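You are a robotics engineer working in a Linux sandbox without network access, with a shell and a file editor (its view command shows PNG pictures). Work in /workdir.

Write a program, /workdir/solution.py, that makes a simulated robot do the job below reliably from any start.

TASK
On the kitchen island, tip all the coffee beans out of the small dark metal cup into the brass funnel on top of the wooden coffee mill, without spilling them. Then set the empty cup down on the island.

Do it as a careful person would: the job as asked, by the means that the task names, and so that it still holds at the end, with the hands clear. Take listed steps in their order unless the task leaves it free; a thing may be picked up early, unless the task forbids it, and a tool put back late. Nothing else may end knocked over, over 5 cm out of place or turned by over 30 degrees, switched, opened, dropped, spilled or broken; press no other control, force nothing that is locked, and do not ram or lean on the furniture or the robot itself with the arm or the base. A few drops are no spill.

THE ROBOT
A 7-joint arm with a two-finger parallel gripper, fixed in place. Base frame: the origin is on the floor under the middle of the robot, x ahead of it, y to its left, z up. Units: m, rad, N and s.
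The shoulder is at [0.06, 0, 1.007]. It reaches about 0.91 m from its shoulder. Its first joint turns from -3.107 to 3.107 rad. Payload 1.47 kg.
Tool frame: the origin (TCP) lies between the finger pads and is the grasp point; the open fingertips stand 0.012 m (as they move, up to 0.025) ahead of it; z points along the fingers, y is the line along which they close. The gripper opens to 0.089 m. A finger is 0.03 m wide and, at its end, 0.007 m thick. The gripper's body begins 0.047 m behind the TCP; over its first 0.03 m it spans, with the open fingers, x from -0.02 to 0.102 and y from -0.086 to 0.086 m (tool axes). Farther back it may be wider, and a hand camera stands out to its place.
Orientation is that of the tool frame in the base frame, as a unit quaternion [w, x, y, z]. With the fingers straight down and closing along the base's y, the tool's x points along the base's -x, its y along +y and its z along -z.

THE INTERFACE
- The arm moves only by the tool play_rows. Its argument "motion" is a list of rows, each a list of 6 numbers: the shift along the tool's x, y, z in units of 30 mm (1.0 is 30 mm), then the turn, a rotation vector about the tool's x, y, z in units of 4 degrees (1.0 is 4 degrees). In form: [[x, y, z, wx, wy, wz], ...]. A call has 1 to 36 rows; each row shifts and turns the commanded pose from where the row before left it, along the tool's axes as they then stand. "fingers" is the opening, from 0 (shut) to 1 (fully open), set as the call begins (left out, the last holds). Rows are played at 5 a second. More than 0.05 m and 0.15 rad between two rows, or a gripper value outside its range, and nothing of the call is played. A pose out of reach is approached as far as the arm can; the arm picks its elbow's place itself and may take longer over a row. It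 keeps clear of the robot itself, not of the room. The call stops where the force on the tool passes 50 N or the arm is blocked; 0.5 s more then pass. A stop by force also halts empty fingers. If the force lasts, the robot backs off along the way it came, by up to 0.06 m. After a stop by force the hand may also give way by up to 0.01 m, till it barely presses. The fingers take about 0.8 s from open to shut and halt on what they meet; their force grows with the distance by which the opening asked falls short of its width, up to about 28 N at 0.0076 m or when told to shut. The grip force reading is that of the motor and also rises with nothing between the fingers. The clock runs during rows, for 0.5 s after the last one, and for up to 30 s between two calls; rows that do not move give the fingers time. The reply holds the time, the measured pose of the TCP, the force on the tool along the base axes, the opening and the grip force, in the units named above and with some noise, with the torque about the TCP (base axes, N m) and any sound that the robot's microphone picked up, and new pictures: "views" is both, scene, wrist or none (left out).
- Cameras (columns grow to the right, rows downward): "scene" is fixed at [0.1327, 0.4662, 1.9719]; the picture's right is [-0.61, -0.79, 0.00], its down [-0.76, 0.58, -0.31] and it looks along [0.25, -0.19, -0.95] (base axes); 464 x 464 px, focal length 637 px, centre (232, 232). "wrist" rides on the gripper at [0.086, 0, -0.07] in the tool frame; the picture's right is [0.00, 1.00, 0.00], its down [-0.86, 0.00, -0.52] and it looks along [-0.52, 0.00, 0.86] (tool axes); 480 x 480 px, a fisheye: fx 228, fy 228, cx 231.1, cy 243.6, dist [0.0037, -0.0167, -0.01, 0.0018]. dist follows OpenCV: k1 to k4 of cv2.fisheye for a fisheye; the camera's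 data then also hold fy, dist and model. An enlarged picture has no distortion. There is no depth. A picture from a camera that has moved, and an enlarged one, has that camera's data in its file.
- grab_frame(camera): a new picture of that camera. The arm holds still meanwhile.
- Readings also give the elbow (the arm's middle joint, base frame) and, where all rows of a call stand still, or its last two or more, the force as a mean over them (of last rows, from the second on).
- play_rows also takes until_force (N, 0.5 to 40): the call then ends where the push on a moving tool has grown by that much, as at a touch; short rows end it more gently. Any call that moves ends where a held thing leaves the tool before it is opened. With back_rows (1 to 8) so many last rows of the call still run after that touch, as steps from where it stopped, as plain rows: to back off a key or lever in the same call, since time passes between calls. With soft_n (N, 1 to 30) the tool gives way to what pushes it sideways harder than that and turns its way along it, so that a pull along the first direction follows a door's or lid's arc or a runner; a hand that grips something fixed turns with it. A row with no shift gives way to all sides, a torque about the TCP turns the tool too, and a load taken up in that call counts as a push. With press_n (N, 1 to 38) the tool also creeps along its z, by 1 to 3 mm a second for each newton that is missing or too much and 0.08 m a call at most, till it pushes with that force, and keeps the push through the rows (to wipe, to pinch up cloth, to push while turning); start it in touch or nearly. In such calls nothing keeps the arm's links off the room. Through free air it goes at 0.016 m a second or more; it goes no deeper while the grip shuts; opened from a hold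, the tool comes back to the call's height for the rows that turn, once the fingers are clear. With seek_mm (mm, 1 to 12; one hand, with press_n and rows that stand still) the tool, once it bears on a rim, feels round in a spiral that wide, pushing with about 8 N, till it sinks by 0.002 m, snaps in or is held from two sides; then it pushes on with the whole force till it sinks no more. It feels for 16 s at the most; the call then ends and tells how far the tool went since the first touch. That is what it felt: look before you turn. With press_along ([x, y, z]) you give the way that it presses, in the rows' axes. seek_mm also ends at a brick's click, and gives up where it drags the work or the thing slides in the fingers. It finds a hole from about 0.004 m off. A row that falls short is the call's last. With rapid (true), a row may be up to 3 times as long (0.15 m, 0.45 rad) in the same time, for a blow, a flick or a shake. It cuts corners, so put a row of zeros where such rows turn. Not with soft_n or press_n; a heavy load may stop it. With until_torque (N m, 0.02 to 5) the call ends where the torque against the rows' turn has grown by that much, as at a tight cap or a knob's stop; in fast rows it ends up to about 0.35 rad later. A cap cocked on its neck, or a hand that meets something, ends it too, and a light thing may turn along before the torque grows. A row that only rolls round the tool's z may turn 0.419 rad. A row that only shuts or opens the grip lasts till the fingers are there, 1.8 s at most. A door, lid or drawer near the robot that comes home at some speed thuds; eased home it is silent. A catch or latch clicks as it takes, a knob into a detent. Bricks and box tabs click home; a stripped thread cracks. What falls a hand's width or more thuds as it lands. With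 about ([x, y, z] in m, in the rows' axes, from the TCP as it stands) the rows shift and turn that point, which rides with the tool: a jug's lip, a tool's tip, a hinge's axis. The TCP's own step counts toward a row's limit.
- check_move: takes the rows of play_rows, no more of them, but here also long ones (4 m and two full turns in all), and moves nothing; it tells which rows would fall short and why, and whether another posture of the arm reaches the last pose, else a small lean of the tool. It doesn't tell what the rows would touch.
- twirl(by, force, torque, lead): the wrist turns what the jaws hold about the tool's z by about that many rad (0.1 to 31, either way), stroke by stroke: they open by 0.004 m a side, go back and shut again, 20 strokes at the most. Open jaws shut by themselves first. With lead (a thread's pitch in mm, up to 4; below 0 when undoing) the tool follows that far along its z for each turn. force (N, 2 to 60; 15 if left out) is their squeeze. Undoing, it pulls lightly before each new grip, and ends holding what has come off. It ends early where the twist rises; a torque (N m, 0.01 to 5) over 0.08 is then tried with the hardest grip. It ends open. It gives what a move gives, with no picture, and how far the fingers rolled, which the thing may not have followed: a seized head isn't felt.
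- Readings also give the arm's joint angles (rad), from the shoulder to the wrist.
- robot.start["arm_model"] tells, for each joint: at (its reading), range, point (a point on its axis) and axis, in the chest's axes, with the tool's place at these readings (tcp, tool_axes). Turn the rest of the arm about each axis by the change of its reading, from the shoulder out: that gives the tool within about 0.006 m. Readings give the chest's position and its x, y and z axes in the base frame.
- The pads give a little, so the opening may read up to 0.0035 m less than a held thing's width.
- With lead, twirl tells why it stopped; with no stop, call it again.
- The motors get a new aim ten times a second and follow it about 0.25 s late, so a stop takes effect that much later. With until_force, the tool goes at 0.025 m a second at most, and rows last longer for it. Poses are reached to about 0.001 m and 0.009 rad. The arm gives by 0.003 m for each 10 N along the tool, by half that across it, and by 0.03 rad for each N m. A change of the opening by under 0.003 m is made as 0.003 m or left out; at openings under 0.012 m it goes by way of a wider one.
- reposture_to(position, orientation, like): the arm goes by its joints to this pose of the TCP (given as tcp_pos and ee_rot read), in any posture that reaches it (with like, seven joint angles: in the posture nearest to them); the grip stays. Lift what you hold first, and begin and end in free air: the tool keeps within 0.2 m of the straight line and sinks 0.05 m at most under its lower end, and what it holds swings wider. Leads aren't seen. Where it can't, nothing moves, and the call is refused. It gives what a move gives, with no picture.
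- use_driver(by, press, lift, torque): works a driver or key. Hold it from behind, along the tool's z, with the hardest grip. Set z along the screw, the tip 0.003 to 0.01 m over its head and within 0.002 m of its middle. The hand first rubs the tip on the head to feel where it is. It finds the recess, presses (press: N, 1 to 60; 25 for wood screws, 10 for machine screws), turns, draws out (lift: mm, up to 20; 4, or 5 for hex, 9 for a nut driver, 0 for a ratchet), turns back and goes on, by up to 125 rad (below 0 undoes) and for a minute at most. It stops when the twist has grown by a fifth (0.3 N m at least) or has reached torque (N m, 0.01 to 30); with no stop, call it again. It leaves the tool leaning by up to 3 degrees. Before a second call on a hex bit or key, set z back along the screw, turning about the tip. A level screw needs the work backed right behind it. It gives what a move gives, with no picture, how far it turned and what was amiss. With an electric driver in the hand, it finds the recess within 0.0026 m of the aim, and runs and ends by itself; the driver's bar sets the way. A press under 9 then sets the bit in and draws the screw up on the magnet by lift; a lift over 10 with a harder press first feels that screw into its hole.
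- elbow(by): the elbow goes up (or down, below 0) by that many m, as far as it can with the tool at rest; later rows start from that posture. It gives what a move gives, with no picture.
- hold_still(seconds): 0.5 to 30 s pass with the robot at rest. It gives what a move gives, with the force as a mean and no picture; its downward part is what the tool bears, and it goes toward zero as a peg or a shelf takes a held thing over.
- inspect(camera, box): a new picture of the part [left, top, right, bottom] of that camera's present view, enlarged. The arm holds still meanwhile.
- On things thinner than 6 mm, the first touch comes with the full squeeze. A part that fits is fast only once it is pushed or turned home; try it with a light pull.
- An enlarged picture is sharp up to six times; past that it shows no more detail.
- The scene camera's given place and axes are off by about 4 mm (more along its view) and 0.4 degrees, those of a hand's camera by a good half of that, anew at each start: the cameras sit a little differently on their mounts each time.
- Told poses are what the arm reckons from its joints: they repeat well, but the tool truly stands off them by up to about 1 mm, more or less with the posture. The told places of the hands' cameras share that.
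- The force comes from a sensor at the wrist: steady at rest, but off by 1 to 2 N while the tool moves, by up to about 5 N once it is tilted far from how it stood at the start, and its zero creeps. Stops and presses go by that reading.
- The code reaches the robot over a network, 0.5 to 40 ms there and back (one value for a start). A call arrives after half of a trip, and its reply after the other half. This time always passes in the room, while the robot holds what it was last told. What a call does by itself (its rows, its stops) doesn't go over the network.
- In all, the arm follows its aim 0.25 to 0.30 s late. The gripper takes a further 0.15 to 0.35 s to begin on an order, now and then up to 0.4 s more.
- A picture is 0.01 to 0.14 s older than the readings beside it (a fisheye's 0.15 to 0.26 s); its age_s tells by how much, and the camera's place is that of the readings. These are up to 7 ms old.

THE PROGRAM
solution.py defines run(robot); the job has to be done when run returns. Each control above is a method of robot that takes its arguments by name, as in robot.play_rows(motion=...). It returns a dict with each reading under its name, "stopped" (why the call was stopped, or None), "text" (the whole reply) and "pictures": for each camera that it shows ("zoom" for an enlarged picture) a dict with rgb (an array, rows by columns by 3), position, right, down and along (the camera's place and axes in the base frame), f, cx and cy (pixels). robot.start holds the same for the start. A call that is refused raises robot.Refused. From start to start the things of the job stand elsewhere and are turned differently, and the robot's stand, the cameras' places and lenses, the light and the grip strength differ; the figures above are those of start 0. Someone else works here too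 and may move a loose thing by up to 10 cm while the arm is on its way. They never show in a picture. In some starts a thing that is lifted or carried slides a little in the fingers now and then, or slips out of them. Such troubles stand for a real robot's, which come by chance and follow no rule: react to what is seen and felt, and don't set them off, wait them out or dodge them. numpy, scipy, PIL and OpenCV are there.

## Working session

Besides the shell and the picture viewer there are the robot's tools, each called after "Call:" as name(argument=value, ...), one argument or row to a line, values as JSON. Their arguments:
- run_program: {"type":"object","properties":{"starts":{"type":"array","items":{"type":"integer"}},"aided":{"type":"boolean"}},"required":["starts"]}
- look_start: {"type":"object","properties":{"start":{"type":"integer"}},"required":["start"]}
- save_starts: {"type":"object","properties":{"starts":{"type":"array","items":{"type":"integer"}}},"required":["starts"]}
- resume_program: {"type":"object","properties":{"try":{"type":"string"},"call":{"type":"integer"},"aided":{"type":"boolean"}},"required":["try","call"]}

Start 0 reads:
t: 0.0
tcp_pos: [0.3283, 0.2141, 1.3453]
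ee_rot: [0.0, -0.001, 1.0, 0.0]
force: [0.0, 0.0, 0.0]
torque: [0.0, 0.0, 0.0]
grip_width: 0.0887
finger_force: 0.2
joint angles: [0.716, 0.11, -0.052, 0.661, 0.007, 2.372, -2.475]
elbow: [0.1249, 0.0529, 1.2919]
chest position: [-0.0001, -0.0, 1.0071]
chest axes: [[1.0, 0.0004, 0.0], [-0.0004, 1.0, 0.0], [0.0, 0.0, 1.0]]
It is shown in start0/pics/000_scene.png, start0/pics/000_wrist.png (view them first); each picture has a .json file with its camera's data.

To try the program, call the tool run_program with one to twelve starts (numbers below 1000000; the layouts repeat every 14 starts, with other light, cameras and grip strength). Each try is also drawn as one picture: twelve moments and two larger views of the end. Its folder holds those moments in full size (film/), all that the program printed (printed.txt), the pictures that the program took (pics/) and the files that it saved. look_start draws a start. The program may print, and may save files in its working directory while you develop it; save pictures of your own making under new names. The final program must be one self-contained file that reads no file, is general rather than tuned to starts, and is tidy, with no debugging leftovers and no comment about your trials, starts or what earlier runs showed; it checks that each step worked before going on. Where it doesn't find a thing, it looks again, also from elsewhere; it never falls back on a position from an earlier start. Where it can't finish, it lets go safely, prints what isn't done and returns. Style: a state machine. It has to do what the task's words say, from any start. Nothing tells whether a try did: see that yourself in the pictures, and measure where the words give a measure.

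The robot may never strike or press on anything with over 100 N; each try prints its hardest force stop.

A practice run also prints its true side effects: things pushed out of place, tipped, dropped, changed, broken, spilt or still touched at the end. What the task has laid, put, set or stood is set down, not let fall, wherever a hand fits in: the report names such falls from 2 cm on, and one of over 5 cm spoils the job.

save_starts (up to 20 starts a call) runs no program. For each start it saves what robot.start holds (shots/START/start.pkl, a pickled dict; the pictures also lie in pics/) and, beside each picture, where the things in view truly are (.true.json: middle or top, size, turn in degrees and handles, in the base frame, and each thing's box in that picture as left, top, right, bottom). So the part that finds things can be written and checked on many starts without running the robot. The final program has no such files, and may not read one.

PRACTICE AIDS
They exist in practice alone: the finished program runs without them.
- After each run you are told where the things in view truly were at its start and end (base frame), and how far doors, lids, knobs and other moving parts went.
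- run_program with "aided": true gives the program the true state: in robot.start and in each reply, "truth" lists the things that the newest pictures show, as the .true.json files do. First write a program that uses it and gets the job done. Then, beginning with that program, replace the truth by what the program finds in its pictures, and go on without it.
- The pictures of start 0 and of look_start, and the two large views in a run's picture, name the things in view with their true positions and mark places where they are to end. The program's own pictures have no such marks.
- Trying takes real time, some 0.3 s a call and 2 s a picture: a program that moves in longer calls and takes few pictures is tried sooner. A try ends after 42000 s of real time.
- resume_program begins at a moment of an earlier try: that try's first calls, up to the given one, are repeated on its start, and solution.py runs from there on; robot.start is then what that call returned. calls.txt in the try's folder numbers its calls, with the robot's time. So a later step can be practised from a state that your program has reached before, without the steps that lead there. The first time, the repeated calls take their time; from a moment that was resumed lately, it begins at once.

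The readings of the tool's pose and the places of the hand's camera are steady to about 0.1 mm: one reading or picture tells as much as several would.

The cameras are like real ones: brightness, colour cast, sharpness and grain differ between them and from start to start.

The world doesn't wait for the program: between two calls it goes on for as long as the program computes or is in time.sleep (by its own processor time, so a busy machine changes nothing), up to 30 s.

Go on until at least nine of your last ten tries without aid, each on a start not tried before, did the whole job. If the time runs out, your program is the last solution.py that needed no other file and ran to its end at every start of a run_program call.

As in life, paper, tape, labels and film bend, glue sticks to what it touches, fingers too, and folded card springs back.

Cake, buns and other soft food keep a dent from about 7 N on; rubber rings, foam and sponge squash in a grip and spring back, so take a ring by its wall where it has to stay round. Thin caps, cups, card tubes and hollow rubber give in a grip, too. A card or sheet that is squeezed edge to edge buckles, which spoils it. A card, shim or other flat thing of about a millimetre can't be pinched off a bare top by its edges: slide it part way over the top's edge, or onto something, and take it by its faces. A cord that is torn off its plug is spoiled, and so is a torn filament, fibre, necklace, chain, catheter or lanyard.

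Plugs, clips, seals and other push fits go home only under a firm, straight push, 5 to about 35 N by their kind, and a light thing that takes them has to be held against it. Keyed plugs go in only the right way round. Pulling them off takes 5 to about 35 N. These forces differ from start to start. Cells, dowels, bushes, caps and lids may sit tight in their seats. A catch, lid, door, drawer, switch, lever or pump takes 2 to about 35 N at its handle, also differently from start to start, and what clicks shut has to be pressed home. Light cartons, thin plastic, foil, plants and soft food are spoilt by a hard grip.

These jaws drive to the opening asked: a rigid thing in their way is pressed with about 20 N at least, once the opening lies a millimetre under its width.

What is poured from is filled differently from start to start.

```bash
cd /workdir; ls -laR . | head -50; cat start0/pics/*.json; nproc; python3 --version
```

```text
.:
total 16
drwxr-xr-x  4 agent agent 4096 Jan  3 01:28 .
drwxr-xr-x 22 root  root  4096 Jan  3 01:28 ..
drwxr-xr-x  2 agent agent 4096 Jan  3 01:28 pics
drwxr-xr-x  3 agent agent 4096 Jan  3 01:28 start0

./pics:
total 8
drwxr-xr-x 2 agent agent 4096 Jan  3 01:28 .
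drwxr-xr-x 4 agent agent 4096 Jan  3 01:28 ..

./start0:
total 12
drwxr-xr-x 3 agent agent 4096 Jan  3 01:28 .
drwxr-xr-x 4 agent agent 4096 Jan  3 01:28 ..
drwxr-xr-x 2 agent agent 4096 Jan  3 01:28 pics

./start0/pics:
total 704
drwxr-xr-x 2 agent agent   4096 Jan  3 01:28 .
drwxr-xr-x 3 agent agent   4096 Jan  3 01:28 ..
-rw-r--r-- 1 agent agent    198 Jan  1  1970 000_scene.json
-rw-r--r-- 1 agent agent 343461 Jan  1  1970 000_scene.png
-rw-r--r-- 1 agent agent    266 Jan  1  1970 000_wrist.json
-rw-r--r-- 1 agent agent 356573 Jan  1  1970 000_wrist.png
{"position": [0.1327, 0.4662, 1.9719], "right": [-0.6067, -0.7949, 0.0], "down": [-0.7556, 0.5767, -0.3105], "along": [0.2468, -0.1884, -0.9506], "f": 637.0, "cx": 232.0, "cy": 232.0, "age_s": 0.06}{"position": [0.2419, 0.215, 1.4162], "right": [-0.0029, 1.0, -0.0002], "down": [0.856, 0.0026, 0.517], "along": [0.517, 0.0013, -0.856], "f": 228.0, "cx": 231.1, "cy": 243.6, "fy": 228.0, "dist": [0.0037, -0.0167, -0.01, 0.0018], "model": "fisheye", "age_s": 0.246}2
Python 3.13.15
```

View /workdir/start0/pics/000_scene.png

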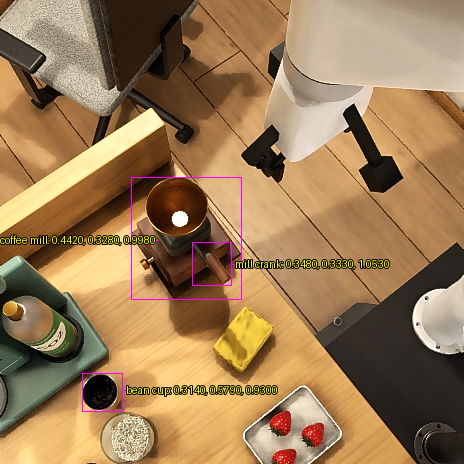

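View /workdir/start0/pics/000_wrist.png

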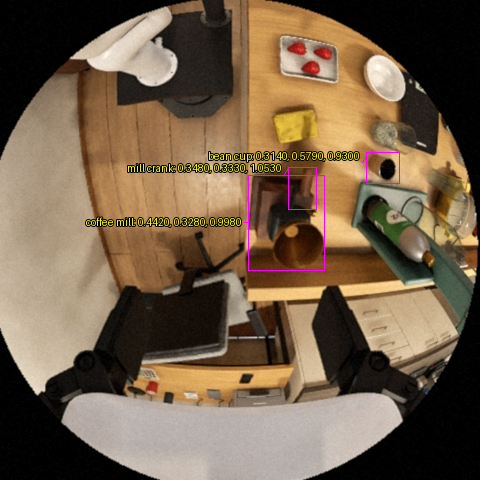

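Call:
save_starts(
  starts=[0,1,2,3,4,5,6,7,8,9,10,11,12,13,14,15,16,17,18,19],
)

```text
shots/0: start.pkl, pics/000_scene.true.json, pics/000_wrist.true.json
shots/1: start.pkl, pics/000_scene.true.json, pics/000_wrist.true.json
shots/2: start.pkl, pics/000_scene.true.json, pics/000_wrist.true.json
shots/3: start.pkl, pics/000_scene.true.json, pics/000_wrist.true.json
shots/4: start.pkl, pics/000_scene.true.json, pics/000_wrist.true.json
shots/5: start.pkl, pics/000_scene.true.json, pics/000_wrist.true.json
shots/6: start.pkl, pics/000_scene.true.json, pics/000_wrist.true.json
shots/7: start.pkl, pics/000_scene.true.json, pics/000_wrist.true.json
shots/8: start.pkl, pics/000_scene.true.json, pics/000_wrist.true.json
shots/9: start.pkl, pics/000_scene.true.json, pics/000_wrist.true.json
shots/10: start.pkl, pics/000_scene.true.json, pics/000_wrist.true.json
shots/11: start.pkl, pics/000_scene.true.json, pics/000_wrist.true.json
shots/12: start.pkl, pics/000_scene.true.json, pics/000_wrist.true.json
shots/13: start.pkl, pics/000_scene.true.json, pics/000_wrist.true.json
shots/14: start.pkl, pics/000_scene.true.json, pics/000_wrist.true.json
shots/15: start.pkl, pics/000_scene.true.json, pics/000_wrist.true.json
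shots/16: start.pkl, pics/000_scene.true.json, pics/000_wrist.true.json
shots/17: start.pkl, pics/000_scene.true.json, pics/000_wrist.true.json
shots/18: start.pkl, pics/000_scene.true.json, pics/000_wrist.true.json
shots/19: start.pkl, pics/000_scene.true.json, pics/000_wrist.true.json
```

```bash
cd /workdir; ls shots/0 shots/0/pics; cat shots/0/pics/*.true.json; python3 -c "
import pickle
d=pickle.load(open('shots/0/start.pkl','rb'))
for k,v in d.items():
    if k=='pictures':
        for c,p in v.items(): print(c,{a:(b.shape if a=='rgb' else b) for a,b in p.items()})
    else: print(k,':',v)
"; pip list 2>/dev/null
```

```text
shots/0:
pics
start.pkl

shots/0/pics:
000_scene.json
000_scene.png
000_scene.true.json
000_wrist.json
000_wrist.png
000_wrist.true.json
{"time_s": 0.0, "things": [{"name": "bean cup", "centre": [0.314, 0.579, 0.93], "size": [0.056, 0.055, 0.06], "yaw": -83.0, "tilt": 0, "foot_top_z": [0.9, 0.96], "box": [82, 373, 122, 411]}, {"name": "coffee mill", "centre": [0.442, 0.328, 0.998], "size": [0.14, 0.14, 0.196], "yaw": 177.0, "tilt": 0, "foot_top_z": [0.9, 1.096], "box": [131, 177, 241, 299]}, {"name": "mill crank", "centre": [0.348, 0.333, 1.053], "handles": [[0.334, 0.334, 1.068]], "moves": "turns", "axis": [-1.0, 0.06, 0.0], "pivot": [0.392, 0.331, 1.008], "now": -0.0, "shut_open": [0.0, 360.0], "box": [192, 242, 231, 285]}]}{"time_s": 0.0, "things": [{"name": "bean cup", "centre": [0.314, 0.579, 0.93], "size": [0.056, 0.055, 0.06], "yaw": -83.0, "tilt": 0, "foot_top_z": [0.9, 0.96], "box": [366, 152, 399, 183]}, {"name": "coffee mill", "centre": [0.442, 0.328, 0.998], "size": [0.14, 0.14, 0.196], "yaw": 177.0, "tilt": 0, "foot_top_z": [0.9, 1.096], "box": [248, 175, 324, 270]}, {"name": "mill crank", "centre": [0.348, 0.333, 1.053], "handles":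 [[0.334, 0.334, 1.068]], "moves": "turns", "axis": [-1.0, 0.06, 0.0], "pivot": [0.392, 0.331, 1.008], "now": -0.0, "shut_open": [0.0, 360.0], "box": [288, 167, 316, 209]}]}stopped : None
text : t: 0.0
tcp_pos: [0.3283, 0.2141, 1.3453]
ee_rot: [0.0, -0.001, 1.0, 0.0]
force: [0.0, 0.0, 0.0]
torque: [0.0, 0.0, 0.0]
grip_width: 0.0887
finger_force: 0.2
joint angles: [0.716, 0.11, -0.052, 0.661, 0.007, 2.372, -2.475]
elbow: [0.1249, 0.0529, 1.2919]
chest position: [-0.0001, -0.0, 1.0071]
chest axes: [[1.0, 0.0004, 0.0], [-0.0004, 1.0, 0.0], [0.0, 0.0, 1.0]]
t : 0.0
tcp_pos : [0.3283, 0.2141, 1.3453]
ee_rot : [0.0, -0.001, 1.0, 0.0]
force : [0.0, 0.0, 0.0]
torque : [0.0, 0.0, 0.0]
grip_width : 0.0887
finger_force : 0.2
joint angles : [0.716, 0.11, -0.052, 0.661, 0.007, 2.372, -2.475]
elbow : [0.1249, 0.0529, 1.2919]
chest position : [-0.0001, -0.0, 1.0071]
chest axes : [[1.0, 0.0004, 0.0], [-0.0004, 1.0, 0.0], [0.0, 0.0, 1.0]]
scene {'position': array([0.1327, 0.4662, 1.9719]), 'right': array([-0.6067, -0.7949,  0.    ]), 'down': array([-0.7556,  0.5767, -0.3105]), 'along': array([ 0.2468, -0.1884, -0.9506]), 'f': 637.0, 'cx': 232.0, 'cy': 232.0, 'age_s': 0.06, 'rgb': (464, 464, 3)}
wrist {'position': array([0.2419, 0.215 , 1.4162]), 'right': array([-2.9e-03,  1.0e+00, -2.0e-04]), 'down': array([0.856 , 0.0026, 0.517 ]), 'along': array([ 0.517 ,  0.0013, -0.856 ]), 'f': 228.0, 'cx': 231.1, 'cy': 243.6, 'fy': 228.0, 'dist': array([ 0.0037, -0.0167, -0.01  ,  0.0018]), 'model': 'fisheye', 'age_s': 0.246, 'rgb': (480, 480, 3)}
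arm_model : {'at': [0.71471, 0.10996, -0.05288, 0.66078, 0.00768, 2.37138, -2.47523], 'range': [[-3.05433, 3.05433], [-2.02458, 2.05949], [-3.05433, 3.05433], [-0.05236, 3.15905], [-3.05433, 3.05433], [-1.65806, 3.10669], [-3.05433, 3.05433]], 'point': [[0.06, 0.0, 0.0], [0.06, 0.0, 0.0], [0.0843, 0.0211, 0.2912], [0.1255, 0.0531, 0.2855], [0.2687, 0.167, 0.5852], [0.2687, 0.167, 0.5852], [0.3284, 0.214, 0.4882]], 'axis': [[0.0, 0.0, 1.0], [-0.6554, 0.7553, 0.0], [0.0829, 0.0719, 0.994], [-0.6148, 0.7887, -0.0058], [0.5468, 0.4316, 0.7175], [-0.6191, 0.7853, -0.0005], [-0.0001, -0.0007, -1.0]], 'slides': [False, False, False, False, False, False, False], 'tcp': [0.3284, 0.2139, 0.3384], 'tool_axes': [[-1.0, -0.0013, 0.0001], [-0.0013, 1.0, -0.0007], [-0.0001, -0.0007, -1.0]]}
```

```bash
cd /workdir; mkdir -p dev; cat > dev/mont.py <<'E'
import pickle,numpy as np,cv2,sys
def mont(ims,cols):
    h,w=ims[0].shape[:2]
    rows=(len(ims)+cols-1)//cols
    o=np.zeros((rows*h,cols*w,3),np.uint8)
    for i,m in enumerate(ims):
        o[i//cols*h:i//cols*h+m.shape[0],i%cols*w:i%cols*w+m.shape[1]]=m
    return o
if __name__=='__main__':
  for cam in ('scene','wrist'):
    for a,b in ((0,6),(6,12),(12,18)):
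        ims=[]
        for s in range(a,b):
            d=pickle.load(open(f'shots/{s}/start.pkl','rb'))
            m=d['pictures'][cam]['rgb'][:,:,::-1].copy()
            cv2.putText(m,str(s),(5,25),0,0.9,(0,0,255),2)
            ims.append(m)
        cv2.imwrite(f'dev/{cam}_{a}.png',mont(ims,3))
E
python3 dev/mont.py
```

```text
(no output)
```

View /workdir/dev/scene_0.png

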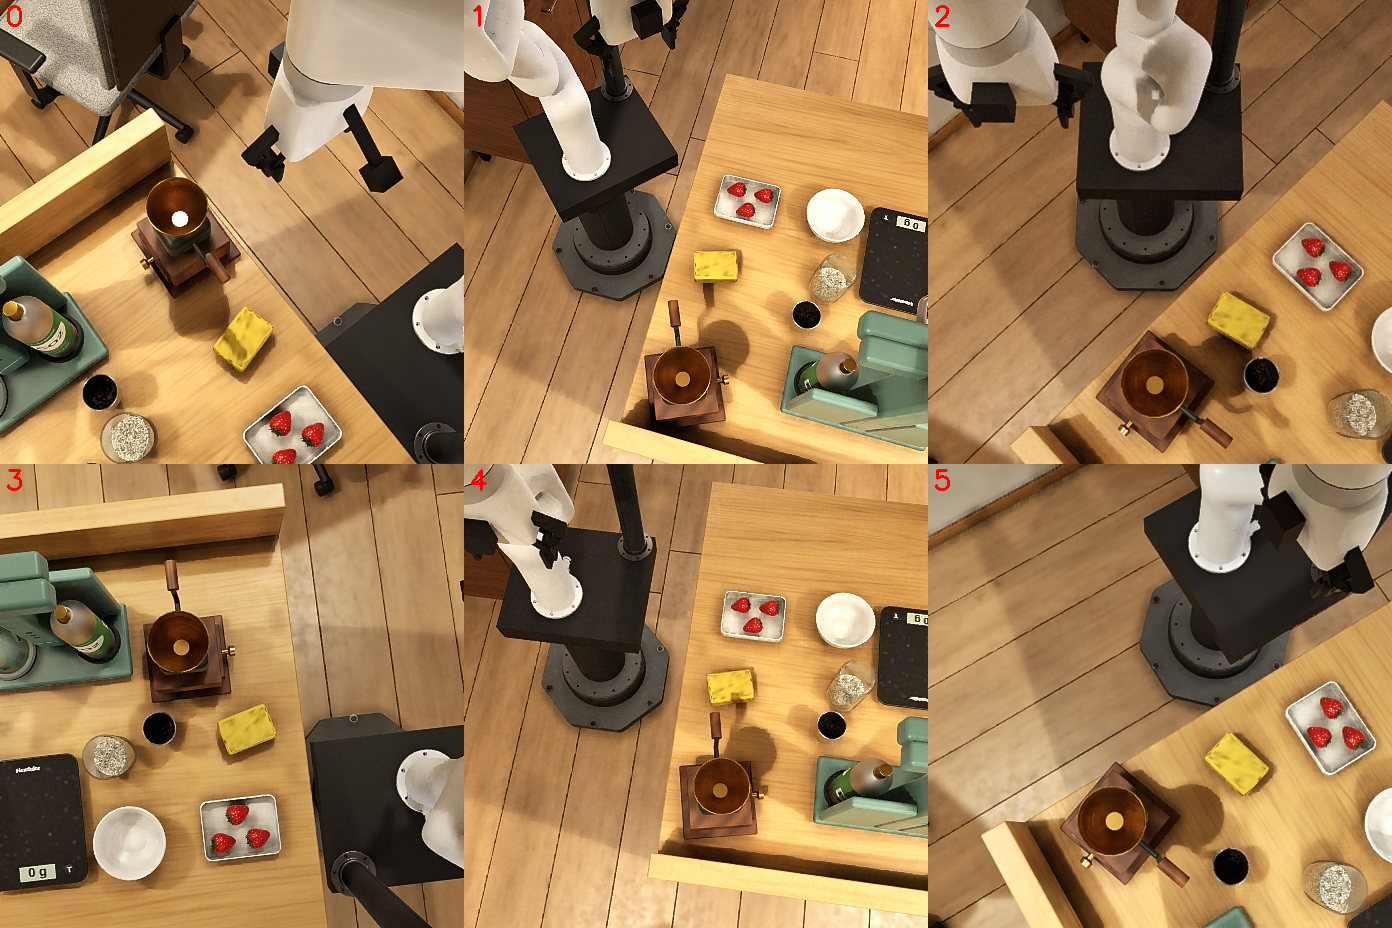

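View /workdir/dev/scene_6.png

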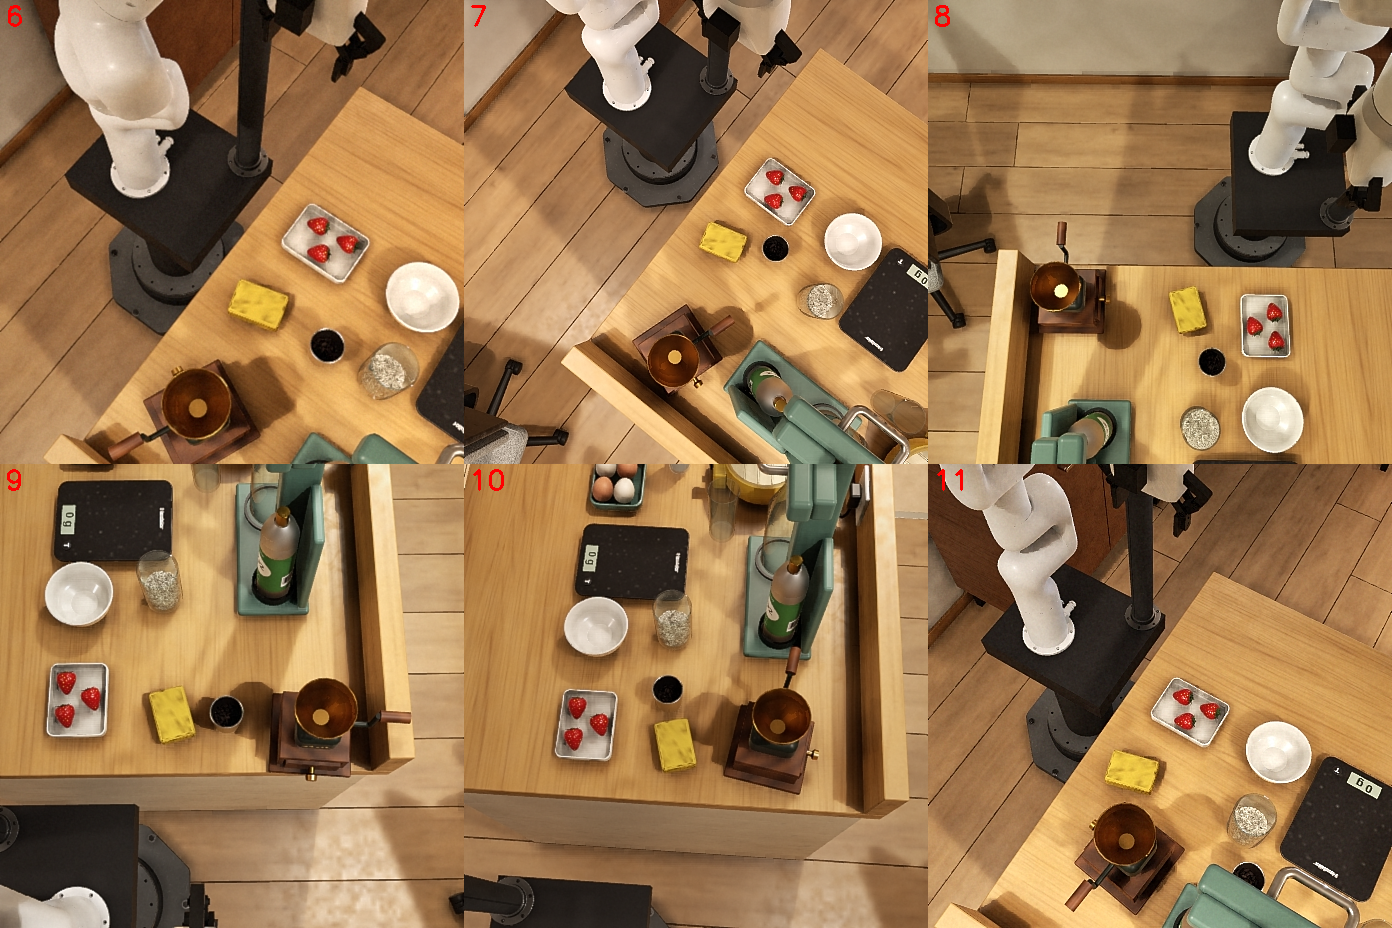

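View /workdir/dev/scene_12.png

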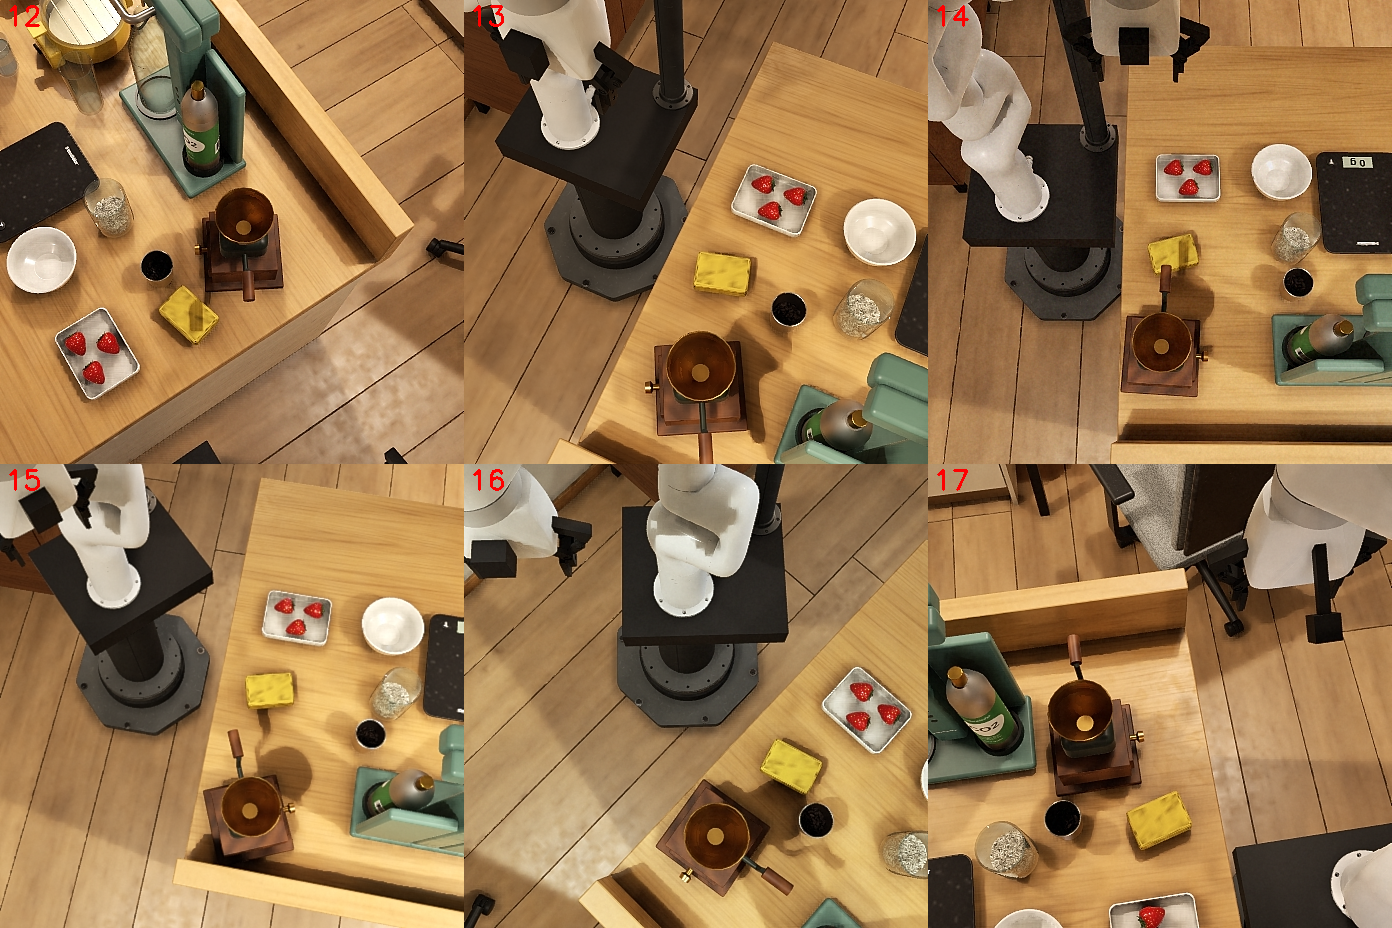

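```bash
cd /workdir; python3 -c "
import pickle,json,numpy as np
for s in range(20):
    d=pickle.load(open(f'shots/{s}/start.pkl','rb'))
    t=json.load(open(f'shots/{s}/pics/000_scene.true.json'))['things']
    w=json.load(open(f'shots/{s}/pics/000_wrist.true.json'))['things']
    p=d['pictures']['scene']
    print(s,d['tcp_pos'],d['ee_rot'],d['chest position'],p['position'],p['along'],p['f'],p['rgb'].shape,[x['name'] for x in w])
    for x in t: print('    ',x['name'],x['centre'],x.get('size'),x.get('yaw'),x.get('foot_top_z'),x.get('handles'),x.get('now'))
"
```

```text
0 [0.3283, 0.2141, 1.3453] [0.0, -0.001, 1.0, 0.0] [-0.0001, -0.0, 1.0071] [0.1327 0.4662 1.9719] [ 0.2468 -0.1884 -0.9506] 637.0 (464, 464, 3) ['bean cup', 'coffee mill', 'mill crank']
     bean cup [0.314, 0.579, 0.93] [0.056, 0.055, 0.06] -83.0 [0.9, 0.96] None None
     coffee mill [0.442, 0.328, 0.998] [0.14, 0.14, 0.196] 177.0 [0.9, 1.096] None None
     mill crank [0.348, 0.333, 1.053] None None None [[0.334, 0.334, 1.068]] -0.0
1 [0.3067, 0.0915, 1.3458] [0.0, 0.001, 1.0, -0.001] [0.0001, -0.0001, 1.0069] [ 0.8128 -0.1019  1.9501] [-0.326   0.1892 -0.9262] 528.5 (464, 464, 3) ['bean cup', 'coffee mill', 'mill crank']
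     bean cup [0.712, 0.199, 0.93] [0.056, 0.055, 0.06] -139.0 [0.9, 0.96] None None
     coffee mill [0.706, -0.069, 0.998] [0.14, 0.14, 0.196] 158.0 [0.9, 1.096] None None
     mill crank [0.619, -0.033, 1.053] None None None [[0.606, -0.028, 1.068]] -0.0
2 [0.3025, -0.1067, 1.3456] [0.0, -0.002, 1.0, 0.001] [-0.0001, -0.0002, 1.0069] [0.631  0.0504 1.971 ] [-0.2862 -0.0035 -0.9582] 637.4 (464, 464, 3) ['bean cup', 'coffee mill']
     bean cup [0.552, 0.206, 0.93] [0.056, 0.055, 0.06] -55.0 [0.9, 0.96] None None
     coffee mill [0.573, 0.041, 0.998] [0.14, 0.14, 0.196] 53.0 [0.9, 1.096] None None
3 [0.3271, 0.0098, 1.2299] [0.002, -0.001, 1.0, 0.001] [-0.0001, -0.0, 1.0069] [0.1761 0.377  2.0096] [ 0.078  -0.0091 -0.9969] 637.4 (464, 464, 3) ['bean cup', 'coffee mill']
     bean cup [0.217, 0.495, 0.93] [0.056, 0.055, 0.06] 99.0 [0.9, 0.96] None None
     coffee mill [0.335, 0.439, 0.998] [0.14, 0.14, 0.196] 0.0 [0.9, 1.096] None None
4 [0.2887, 0.1369, 1.3461] [0.0, -0.002, 1.0, 0.0] [-0.0, 0.0, 1.0072] [0.6525 0.4277 1.9941] [-0.2939 -0.0401 -0.955 ] 561.6 (464, 464, 3) ['bean cup', 'coffee mill', 'mill crank']
     bean cup [0.363, 0.649, 0.93] [0.056, 0.055, 0.06] -98.0 [0.9, 0.96] None None
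     coffee mill [0.524, 0.452, 0.998] [0.14, 0.14, 0.196] -168.0 [0.9, 1.096] None None
     mill crank [0.432, 0.433, 1.053] None None None [[0.418, 0.43, 1.068]] -0.0
5 [0.1905, 0.2571, 1.3453] [0.0, 0.0, 1.0, -0.001] [-0.0003, -0.0001, 1.0071] [0.4604 0.4315 1.9602] [-0.1082 -0.1765 -0.9783] 637.4 (464, 464, 3) ['bean cup', 'coffee mill']
     bean cup [0.396, 0.527, 0.93] [0.056, 0.055, 0.06] 113.0 [0.9, 0.96] None None
     coffee mill [0.508, 0.382, 0.998] [0.14, 0.14, 0.196] 109.0 [0.9, 1.096] None None
6 [0.0233, 0.32, 1.3457] [-0.001, 0.0, 1.0, 0.0] [0.0, -0.0, 1.0069] [0.4656 0.5288 1.9311] [-0.3107 -0.2276 -0.9229] 618.5 (464, 464, 3) ['bean cup', 'coffee mill', 'strawberry', 'strawberry']
     bean cup [0.2, 0.532, 0.93] [0.056, 0.055, 0.06] 96.0 [0.9, 0.96] None None
     coffee mill [0.403, 0.433, 0.998] [0.14, 0.14, 0.196] -25.0 [0.9, 1.096] None None
     strawberry [0.015, 0.4, 0.919] [0.039, 0.034, 0.029] 100.0 [0.904, 0.933] None None
     strawberry [0.059, 0.43, 0.919] [0.039, 0.034, 0.029] 110.0 [0.904, 0.933] None None
7 [0.071, 0.3122, 1.3454] [0.0, -0.003, 1.0, -0.001] [0.0, -0.0, 1.0071] [0.3769 0.477  1.9858] [-0.1069 -0.083  -0.9908] 501.5 (464, 464, 3) ['bean cup', 'coffee mill']
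     bean cup [0.198, 0.545, 0.93] [0.056, 0.055, 0.06] 111.0 [0.9, 0.96] None None
     coffee mill [0.49, 0.513, 0.998] [0.14, 0.14, 0.196] 162.0 [0.9, 1.096] None None
8 [0.1003, 0.3043, 1.3456] [0.001, 0.0, 1.0, 0.0] [0.0001, 0.0001, 1.007] [0.3524 0.5807 1.9768] [ 0.0043 -0.2739 -0.9617] 492.3 (464, 464, 3) ['bean cup', 'coffee mill']
     bean cup [0.253, 0.558, 0.93] [0.056, 0.055, 0.06] 173.0 [0.9, 0.96] None None
     coffee mill [0.549, 0.432, 0.998] [0.14, 0.14, 0.196] -90.0 [0.9, 1.096] None None
9 [0.3203, -0.0065, 1.346] [0.0, 0.0, 1.0, 0.001] [-0.0001, -0.0001, 1.0069] [0.3462 0.0953 1.9825] [ 0.0043  0.265  -0.9642] 637.4 (464, 464, 3) ['bean cup', 'coffee mill']
     bean cup [0.344, 0.344, 0.93] [0.056, 0.055, 0.06] 85.0 [0.9, 0.96] None None
     coffee mill [0.489, 0.315, 0.998] [0.14, 0.14, 0.196] -4.0 [0.9, 1.096] None None
10 [0.3268, 0.0171, 1.2298] [0.002, 0.001, 1.0, 0.001] [-0.0, -0.0, 1.0069] [0.2596 0.1341 2.0261] [-0.0246  0.3446 -0.9384] 637.4 (464, 464, 3) ['bean cup', 'coffee mill']
     bean cup [0.181, 0.541, 0.93] [0.056, 0.055, 0.06] -180.0 [0.9, 0.96] None None
     coffee mill [0.371, 0.458, 0.998] [0.14, 0.14, 0.196] 79.0 [0.9, 1.096] None None
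11 [0.0812, 0.3097, 1.3456] [0.001, -0.001, 1.0, 0.0] [0.0, -0.0001, 1.0069] [0.5613 0.6068 1.9312] [-0.3744 -0.2264 -0.8992] 569.8 (464, 464, 3) ['bean cup', 'coffee mill', 'strawberry']
     bean cup [0.367, 0.67, 0.93] [0.056, 0.055, 0.06] -17.0 [0.9, 0.96] None None
     coffee mill [0.43, 0.477, 0.998] [0.14, 0.14, 0.196] -7.0 [0.9, 1.096] None None
     strawberry [0.115, 0.4, 0.919] [0.039, 0.034, 0.029] 100.0 [0.904, 0.933] None None
12 [0.3269, -0.0068, 1.2296] [0.0, 0.0, 1.0, 0.001] [0.0002, 0.0001, 1.0071] [0.1786 0.1673 2.0137] [ 0.1774  0.2728 -0.9456] 637.4 (464, 464, 3) ['bean cup', 'coffee mill', 'mill crank']
     bean cup [0.246, 0.494, 0.93] [0.056, 0.055, 0.06] -152.0 [0.9, 0.96] None None
     coffee mill [0.392, 0.448, 0.998] [0.14, 0.14, 0.196] -120.0 [0.9, 1.096] None None
     mill crank [0.345, 0.366, 1.053] None None None [[0.338, 0.354, 1.068]] -0.0
13 [0.3036, 0.2471, 1.3451] [-0.001, 0.0, 1.0, -0.001] [-0.0, 0.0001, 1.007] [0.6301 0.5455 1.9252] [-0.3486 -0.1523 -0.9248] 637.4 (464, 464, 3) ['bean cup', 'coffee mill']
     bean cup [0.325, 0.573, 0.93] [0.056, 0.055, 0.06] -131.0 [0.9, 0.96] None None
     coffee mill [0.485, 0.49, 0.998] [0.14, 0.14, 0.196] 27.0 [0.9, 1.096] None None
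14 [0.1253, 0.2948, 1.3456] [0.0, -0.001, 1.0, -0.001] [0.0001, -0.0, 1.0069] [0.5558 0.3287 1.9648] [-3.188e-01  6.000e-04 -9.478e-01] 557.0 (464, 464, 3) ['bean cup', 'coffee mill', 'mill crank', 'strawberry', 'strawberry', 'strawberry']
     bean cup [0.314, 0.579, 0.93] [0.056, 0.055, 0.06] -83.0 [0.9, 0.96] None None
     coffee mill [0.442, 0.328, 0.998] [0.14, 0.14, 0.196] 177.0 [0.9, 1.096] None None
     mill crank [0.348, 0.333, 1.053] None None None [[0.334, 0.334, 1.068]] -0.0
     strawberry [0.065, 0.35, 0.919] [0.039, 0.034, 0.029] 100.0 [0.904, 0.933] None None
     strawberry [0.109, 0.38, 0.919] [0.039, 0.034, 0.029] 110.0 [0.904, 0.933] None None
     strawberry [0.063, 0.41, 0.919] [0.039, 0.034, 0.029] 90.0 [0.904, 0.933] None None
15 [0.3018, -0.107, 1.3461] [0.0, 0.0, 1.0, 0.0] [-0.0001, 0.0001, 1.0069] [ 0.7864 -0.1577  1.9937] [-0.2522  0.1762 -0.9515] 583.6 (464, 464, 3) ['bean cup', 'coffee mill', 'mill crank']
     bean cup [0.712, 0.199, 0.93] [0.056, 0.055, 0.06] -139.0 [0.9, 0.96] None None
     coffee mill [0.706, -0.069, 0.998] [0.14, 0.14, 0.196] 158.0 [0.9, 1.096] None None
     mill crank [0.619, -0.033, 1.053] None None None [[0.606, -0.028, 1.068]] -0.0
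16 [0.271, -0.1706, 1.3463] [0.001, 0.0, 1.0, 0.0] [0.0, -0.0, 1.0071] [0.5807 0.0112 1.9995] [-0.2207  0.004  -0.9753] 637.4 (464, 464, 3) ['bean cup', 'coffee mill']
     bean cup [0.552, 0.206, 0.93] [0.056, 0.055, 0.06] -55.0 [0.9, 0.96] None None
     coffee mill [0.573, 0.041, 0.998] [0.14, 0.14, 0.196] 53.0 [0.9, 1.096] None None
17 [0.3411, 0.1927, 1.3458] [0.001, 0.0, 1.0, 0.0] [0.0, -0.0001, 1.0071] [0.0116 0.3727 1.9241] [ 0.3581 -0.0547 -0.9321] 637.4 (464, 464, 3) ['bean cup', 'coffee mill', 'mill crank']
     bean cup [0.217, 0.495, 0.93] [0.056, 0.055, 0.06] 99.0 [0.9, 0.96] None None
     coffee mill [0.335, 0.439, 0.998] [0.14, 0.14, 0.196] 1.0 [0.9, 1.096] None None
     mill crank [0.429, 0.44, 1.053] None None None [[0.443, 0.44, 1.068]] -0.0
18 [0.3089, 0.0853, 1.346] [0.001, 0.0, 1.0, 0.0] [-0.0001, -0.0001, 1.0068] [0.5755 0.3801 2.0342] [-0.1891 -0.029  -0.9815] 496.2 (464, 464, 3) ['bean cup', 'coffee mill']
     bean cup [0.363, 0.649, 0.93] [0.056, 0.055, 0.06] -98.0 [0.9, 0.96] None None
     coffee mill [0.524, 0.452, 0.998] [0.14, 0.14, 0.196] -168.0 [0.9, 1.096] None None
19 [0.3189, 0.0313, 1.346] [0.0, 0.002, 1.0, 0.001] [-0.0001, -0.0, 1.0069] [0.6281 0.4811 1.9714] [-0.3314 -0.2356 -0.9136] 637.4 (464, 464, 3) ['bean cup', 'coffee mill']
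     bean cup [0.396, 0.527, 0.93] [0.056, 0.055, 0.06] 113.0 [0.9, 0.96] None None
     coffee mill [0.508, 0.382, 0.998] [0.14, 0.14, 0.196] 109.0 [0.9, 1.096] None None
```

View /workdir/dev/wrist_0.png

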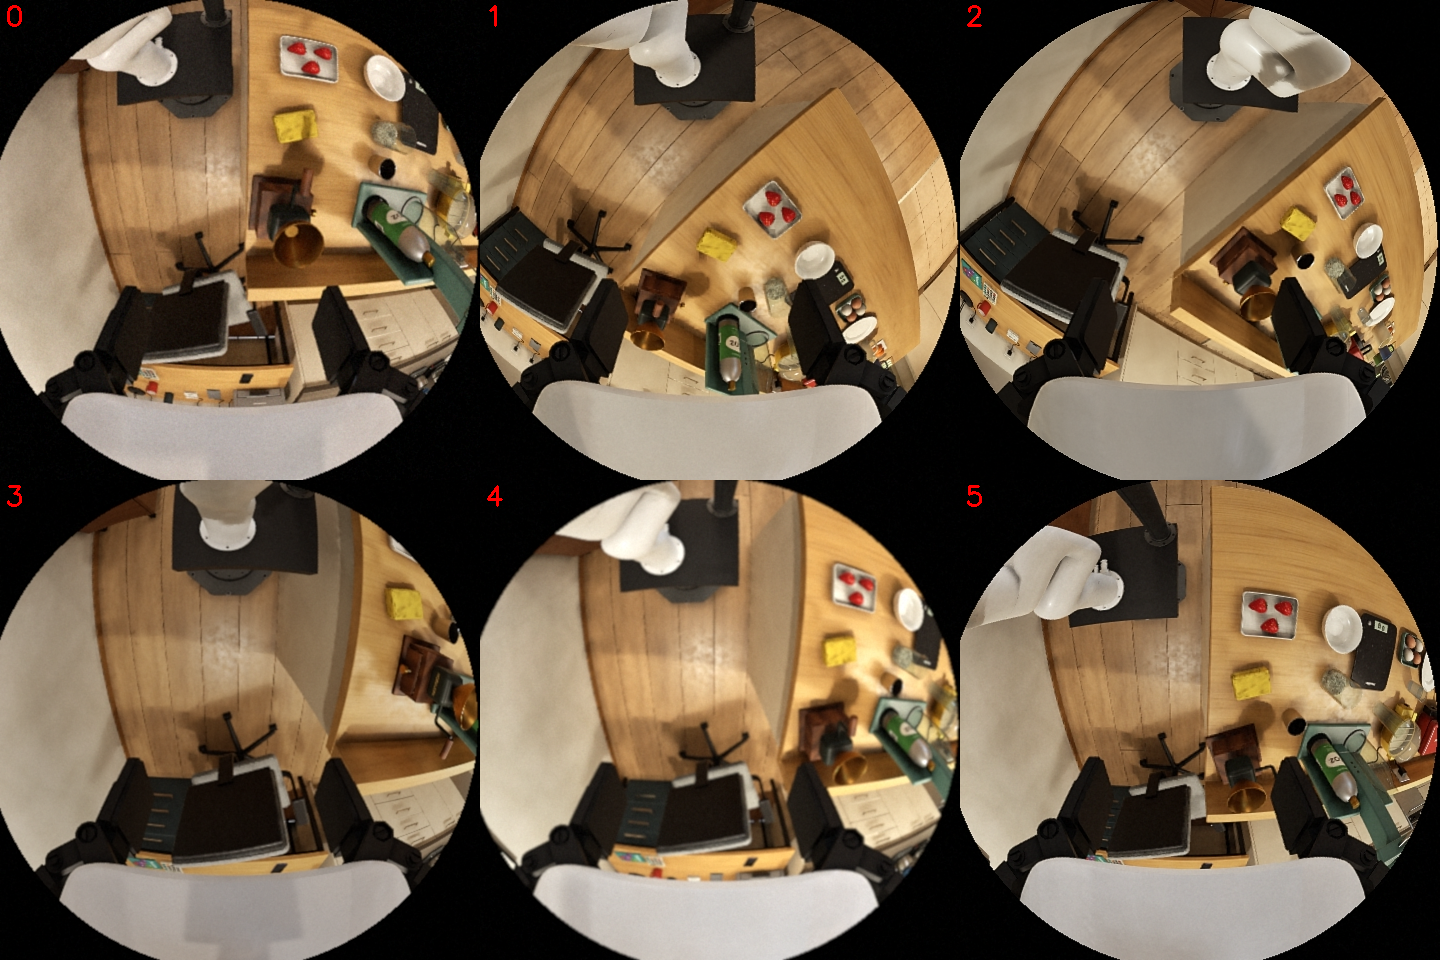

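Call:
look_start(
  start=11,
)

```text
t: 0.0
tcp_pos: [0.0812, 0.3097, 1.3456]
ee_rot: [0.001, -0.001, 1.0, 0.0]
force: [0.0, 0.0, 0.0]
torque: [0.0, 0.0, 0.0]
grip_width: 0.0888
finger_force: 0.0
joint angles: [1.438, -0.054, 0.058, 0.876, 0.003, 2.32, -1.644]
elbow: [0.062, 0.0369, 1.3021]
chest position: [0.0, -0.0001, 1.0069]
chest axes: [[1.0, 0.0004, 0.0], [-0.0004, 1.0, 0.0], [0.0, 0.0, 1.0]]
pictures: runs/002_start11/pics/000_scene.png, runs/002_start11/pics/000_wrist.png
```

View /workdir/runs/002_start11/pics/000_wrist.png

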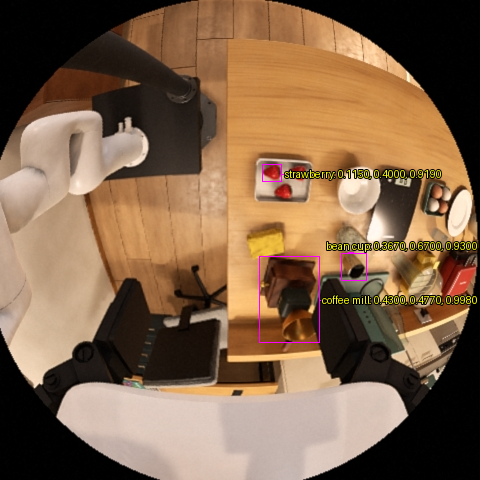

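```bash
cd /workdir; cat > dev/base.py <<'E'
import numpy as np, pickle, time
from scipy.spatial.transform import Rotation as Rot
def pose(r):
    w,x,y,z=r['ee_rot']
    return np.array(r['tcp_pos']),Rot.from_quat([x,y,z,w]).as_matrix()
def rows_to(p,R,p1,R1,step=0.04,turn=0.12):
    rv=Rot.from_matrix(R.T@R1).as_rotvec()
    n=max(1,int(np.ceil(np.linalg.norm(p1-p)/step)),int(np.ceil(np.linalg.norm(rv)/turn)))
    out=[];d=(p1-p)/n
    for i in range(n):
        Ri=R@Rot.from_rotvec(rv*i/n).as_matrix()
        out.append(list(Ri.T@d/0.03)+list(np.degrees(rv/n)/4))
    return [[float(v) for v in r] for r in out]
def frame(az,el):
    az,el=np.radians(az),np.radians(el)
    z=np.array([np.cos(az)*np.cos(el),np.sin(az)*np.cos(el),-np.sin(el)])
    x=np.array([np.cos(az)*np.sin(el),np.sin(az)*np.sin(el),np.cos(el)])
    return np.column_stack([x,np.cross(z,x),z])
class A:
    def __init__(s,robot): s.robot=robot; s.r=robot.start; s.log=[]
    def go(s,p1,R1,step=0.04,turn=0.12,**k):
        p,R=pose(s.r)
        rows=rows_to(p,R,np.array(p1,float),R1,step,turn)
        while rows:
            s.r=s.robot.play_rows(motion=rows[:36],**k); rows=rows[36:]
        p,R=pose(s.r)
        print('go',np.round(p1,3),'err',np.round(p-p1,4),np.round(Rot.from_matrix(R.T@R1).as_rotvec(),3),s.r['stopped'],s.r['joint angles'],s.r['t'])
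        return s.r
    def pic(s,cam):
        r=s.robot.grab_frame(camera=cam); P=r['pictures'][cam]; s.log.append((cam,P,s.r)); return P
    def zoom(s,cam,box):
        r=s.robot.inspect(camera=cam,box=[int(b) for b in box]); P=r['pictures']['zoom']; s.log.append((cam+'zoom',P,s.r)); return P
    def save(s,n='log.pkl'): pickle.dump(s.log,open(n,'wb'))
def proj(P,X):
    d=np.asarray(X,float)-P['position']
    x,y,z=d@P['right'],d@P['down'],d@P['along']
    if P.get('model')=='fisheye':
        r=np.hypot(x,y)+1e-12;t=np.arctan2(r,z);k=P['dist']
        s=t*(1+k[0]*t**2+k[1]*t**4+k[2]*t**6+k[3]*t**8)/r
        return np.stack([P['cx']+P['f']*x*s,P['cy']+P['fy']*y*s],-1)
    return np.stack([P['cx']+P['f']*x/z,P['cy']+P.get('fy',P['f'])*y/z],-1)
E
cat > dev/ex1.py <<'E'
def run(robot):
    a=A(robot)
    T={t['name']:t for t in robot.start['truth']} if isinstance(robot.start['truth'],list) else robot.start['truth']
    print(T)
    cup=np.array(T['bean cup']['centre']);mill=np.array(T['coffee mill']['centre'])
    S=robot.start['pictures']['scene']
    u=proj(S,cup); Z=a.zoom('scene',[u[0]-39,u[1]-39,u[0]+39,u[1]+39]); print({k:(v.shape if k=='rgb' else v) for k,v in Z.items()})
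    u=proj(S,mill); a.zoom('scene',[u[0]-70,u[1]-70,u[0]+70,u[1]+70])
    p,R=pose(a.r)
    print(robot.check_move(motion=[[0,0,-5,0,0,0],[0,0,-15,0,0,0]]))
    az=np.degrees(np.arctan2(cup[1],cup[0]-0.06))
    a.go([0.25,0.25,1.35],frame(az,90)@np.diag([-1,-1,1.]))
    print(a.r['text'])
    W=a.pic('wrist')
    u=proj(W,cup); Z=a.zoom('wrist',[u[0]-80,u[1]-80,u[0]+80,u[1]+80]); print({k:(v.shape if k=='rgb' else v) for k,v in Z.items()})
    Z=a.zoom('wrist',[60,60,420,420]); print({k:(v.shape if k=='rgb' else v) for k,v in Z.items()})
    a.pic('scene')
    a.go([0.25,0.35,1.2],frame(az,60)@np.diag([-1,-1,1.]))
    W=a.pic('wrist')
    u=proj(W,cup); Z=a.zoom('wrist',[u[0]-100,u[1]-100,u[0]+100,u[1]+100])
    a.pic('scene')
    a.go([0.2,0.42,1.08],frame(az,50)@np.diag([-1,-1,1.]))
    W=a.pic('wrist')
    u=proj(W,cup); Z=a.zoom('wrist',[u[0]-60,u[1]-60,u[0]+60,u[1]+60])
    a.pic('scene')
    a.save()
E
cat dev/base.py dev/ex1.py > solution.py
```

```text
(no output)
```

Call:
run_program(
  starts=[0],
  aided=true,
)

```text
start 0: the program ran to its end; ended at 7 s after 16 calls; force stops 0; side effects: none; picture: runs/003_start0/film.png
truly, at the start (base frame, m): bean cup middle [0.314, 0.579, 0.93], turned -83.0 degrees; coffee mill middle [0.442, 0.328, 0.998], turned 177.0 degrees; mill crank middle [0.348, 0.333, 1.053], turned to -0.0 degrees (shut 0.0, open 360.0)
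truly, at the end (base frame, m): bean cup middle [0.314, 0.579, 0.93], turned -83.0 degrees; coffee mill middle [0.442, 0.328, 0.998], turned 177.0 degrees; mill crank middle [0.348, 0.333, 1.053], turned to -0.0 degrees (shut 0.0, open 360.0); sponge middle [0.25, 0.35, 0.916]; strawberry middle [0.109, 0.38, 0.919], turned 110.0 degrees; strawberry middle [0.063, 0.41, 0.919], turned 90.0 degrees; berry punnet middle [0.085, 0.38, 0.91], turned -90.0 degrees; rice jar middle [0.23, 0.58, 0.955], turned -90.0 degrees; strawberry middle [0.065, 0.35, 0.919], turned 100.0 degrees; small bowl middle [0.085, 0.565, 0.926], turned -90.0 degrees; gas cylinder middle [0.43, 0.588, 1.047], turned -90.0 degrees; mill drawer middle [0.443, 0.349, 0.931], slid to 0.0 (shut 0.0, open 0.075); soda maker middle [0.43, 0.67, 1.137], turned -90.0 degrees; kitchen scale middle [0.135, 0.73, 0.909], turned -90.0 degrees; soda bottle middle [0.43, 0.745, 1.047], turned -90.0 degrees; soda maker head middle [0.422, 0.667, 1.328], slid to 0.0005 (shut 0.0, open 0.131)
truly, parts that move: mill crank turns from 0 (shut) to 360 (open) degrees: -0 at the start, -0 to -0 on the way, -0 at the end; mill drawer slides from 0 (shut) to 75 (open) mm: 0 at the start, 0 to 0 on the way, 0 at the end; soda maker head slides from 0 (shut) to 131 (open) mm: 0.5 at the start, 0.5 to 0.5 on the way, 0.5 at the end; kitchen scale tare button slides from 0 (shut) to 2 (open) mm: -0 at the start, -0 to -0 on the way, -0 at the end
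, 0.0], 'pivot': [0.392, 0.331, 1.008], 'now': -0.0, 'shut_open': [0.0, 360.0]}}
{'position': array([0.1327, 0.4662, 1.9719]), 'right': array([-0.6067, -0.7949,  0.    ]), 'down': array([-0.7556,  0.5767, -0.3105]), 'along': array([ 0.2468, -0.1884, -0.9506]), 'f': 3789.4, 'cx': 981.5, 'cy': -707.9, 'age_s': 0.09, 'rgb': (464, 464, 3)}
{'stopped': None, 'text': 'would fall short: row 1, 2 (row 1: the arm is stretched; short by 0.144 m and 0.0 rad; no clear posture reaches the last pose from here)', 'would fall short': 'row 1, 2 (row 1: the arm is stretched; short by 0.144 m and 0.0 rad; no clear posture reaches the last pose from here)', 'truth': [{'name': 'bean cup', 'centre': [0.314, 0.579, 0.93], 'size': [0.056, 0.055, 0.06], 'yaw': -83.0, 'tilt': 0, 'foot_top_z': [0.9, 0.96]}, {'name': 'coffee mill', 'centre': [0.442, 0.328, 0.998], 'size': [0.14, 0.14, 0.196], 'yaw': 177.0, 'tilt': 0, 'foot_top_z': [0.9, 1.096]}, {'name': 'mill crank', 'centre': [0.348, 0.333, 1.053], 'handles': [[0.334, 0.334, 1.068]], 'moves': 'turns', 'axis': [-1.0, 0.06, 0.0], 'pivot': [0.392, 0.331, 1.008], 'now': -0.0, 'shut_open': [0.0, 360.0]}], 'pictures': {}}
go [0.25 0.25 1.35] err [-0.0001  0.      0.    ] [-0.001  0.002  0.002] None [-0.202, 0.38, 2.0, 0.744, -0.583, 2.477, -2.951] 4.1
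t: 4.1
tcp_pos: [0.2499, 0.25, 1.35]
ee_rot: [0.001, -0.548, 0.837, 0.0]
force: [0.3, 0.1, 0.0]
torque: [-0.01, 0.03, -0.01]
grip_width: 0.0887
finger_force: 0.1
joint angles: [-0.202, 0.38, 2.0, 0.744, -0.583, 2.477, -2.951]
elbow: [0.1561, 0.029, 1.287]
joints allow a turn about the tool's z of: [6.283, -0.175]
chest position: [-0.0001, -0.0, 1.0071]
chest axes: [[1.0, 0.0, 0.0], [0.0, 1.0, 0.0], [0.0, 0.0, 1.0]]
{'position': array([0.2142, 0.1715, 1.4206]), 'right': array([-9.165e-01,  4.002e-01, -7.000e-04]), 'down': array([0.3418, 0.7836, 0.5188]), 'along': array([ 0.2082,  0.4752, -0.8549]), 'f': 585.3, 'cx': 158.1, 'cy': 128.5, 'age_s': 0.232, 'rgb': (480, 480, 3)}
{'position': array([0.2142, 0.1715, 1.4206]), 'right': array([-9.164e-01,  4.004e-01, -5.000e-04]), 'down': array([0.342 , 0.7836, 0.5187]), 'along': array([ 0.2081,  0.4751, -0.855 ]), 'f': 111.9, 'cx': 239.8, 'cy': 239.8, 'age_s': 0.249, 'rgb': (480, 480, 3)}
go [0.25 0.35 1.2 ] err [ 0.0004 -0.0004  0.0008] [-0.004 -0.007  0.002] None [-0.684, 1.031, 2.505, 2.039, -0.908, 1.553, -2.517] 5.8
go [0.2  0.42 1.08] err [0.     0.0008 0.0002] [ 0.002  0.006 -0.004] None [-0.665, 1.052, 2.306, 2.445, -1.26, 1.107, -2.178] 7.3
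```

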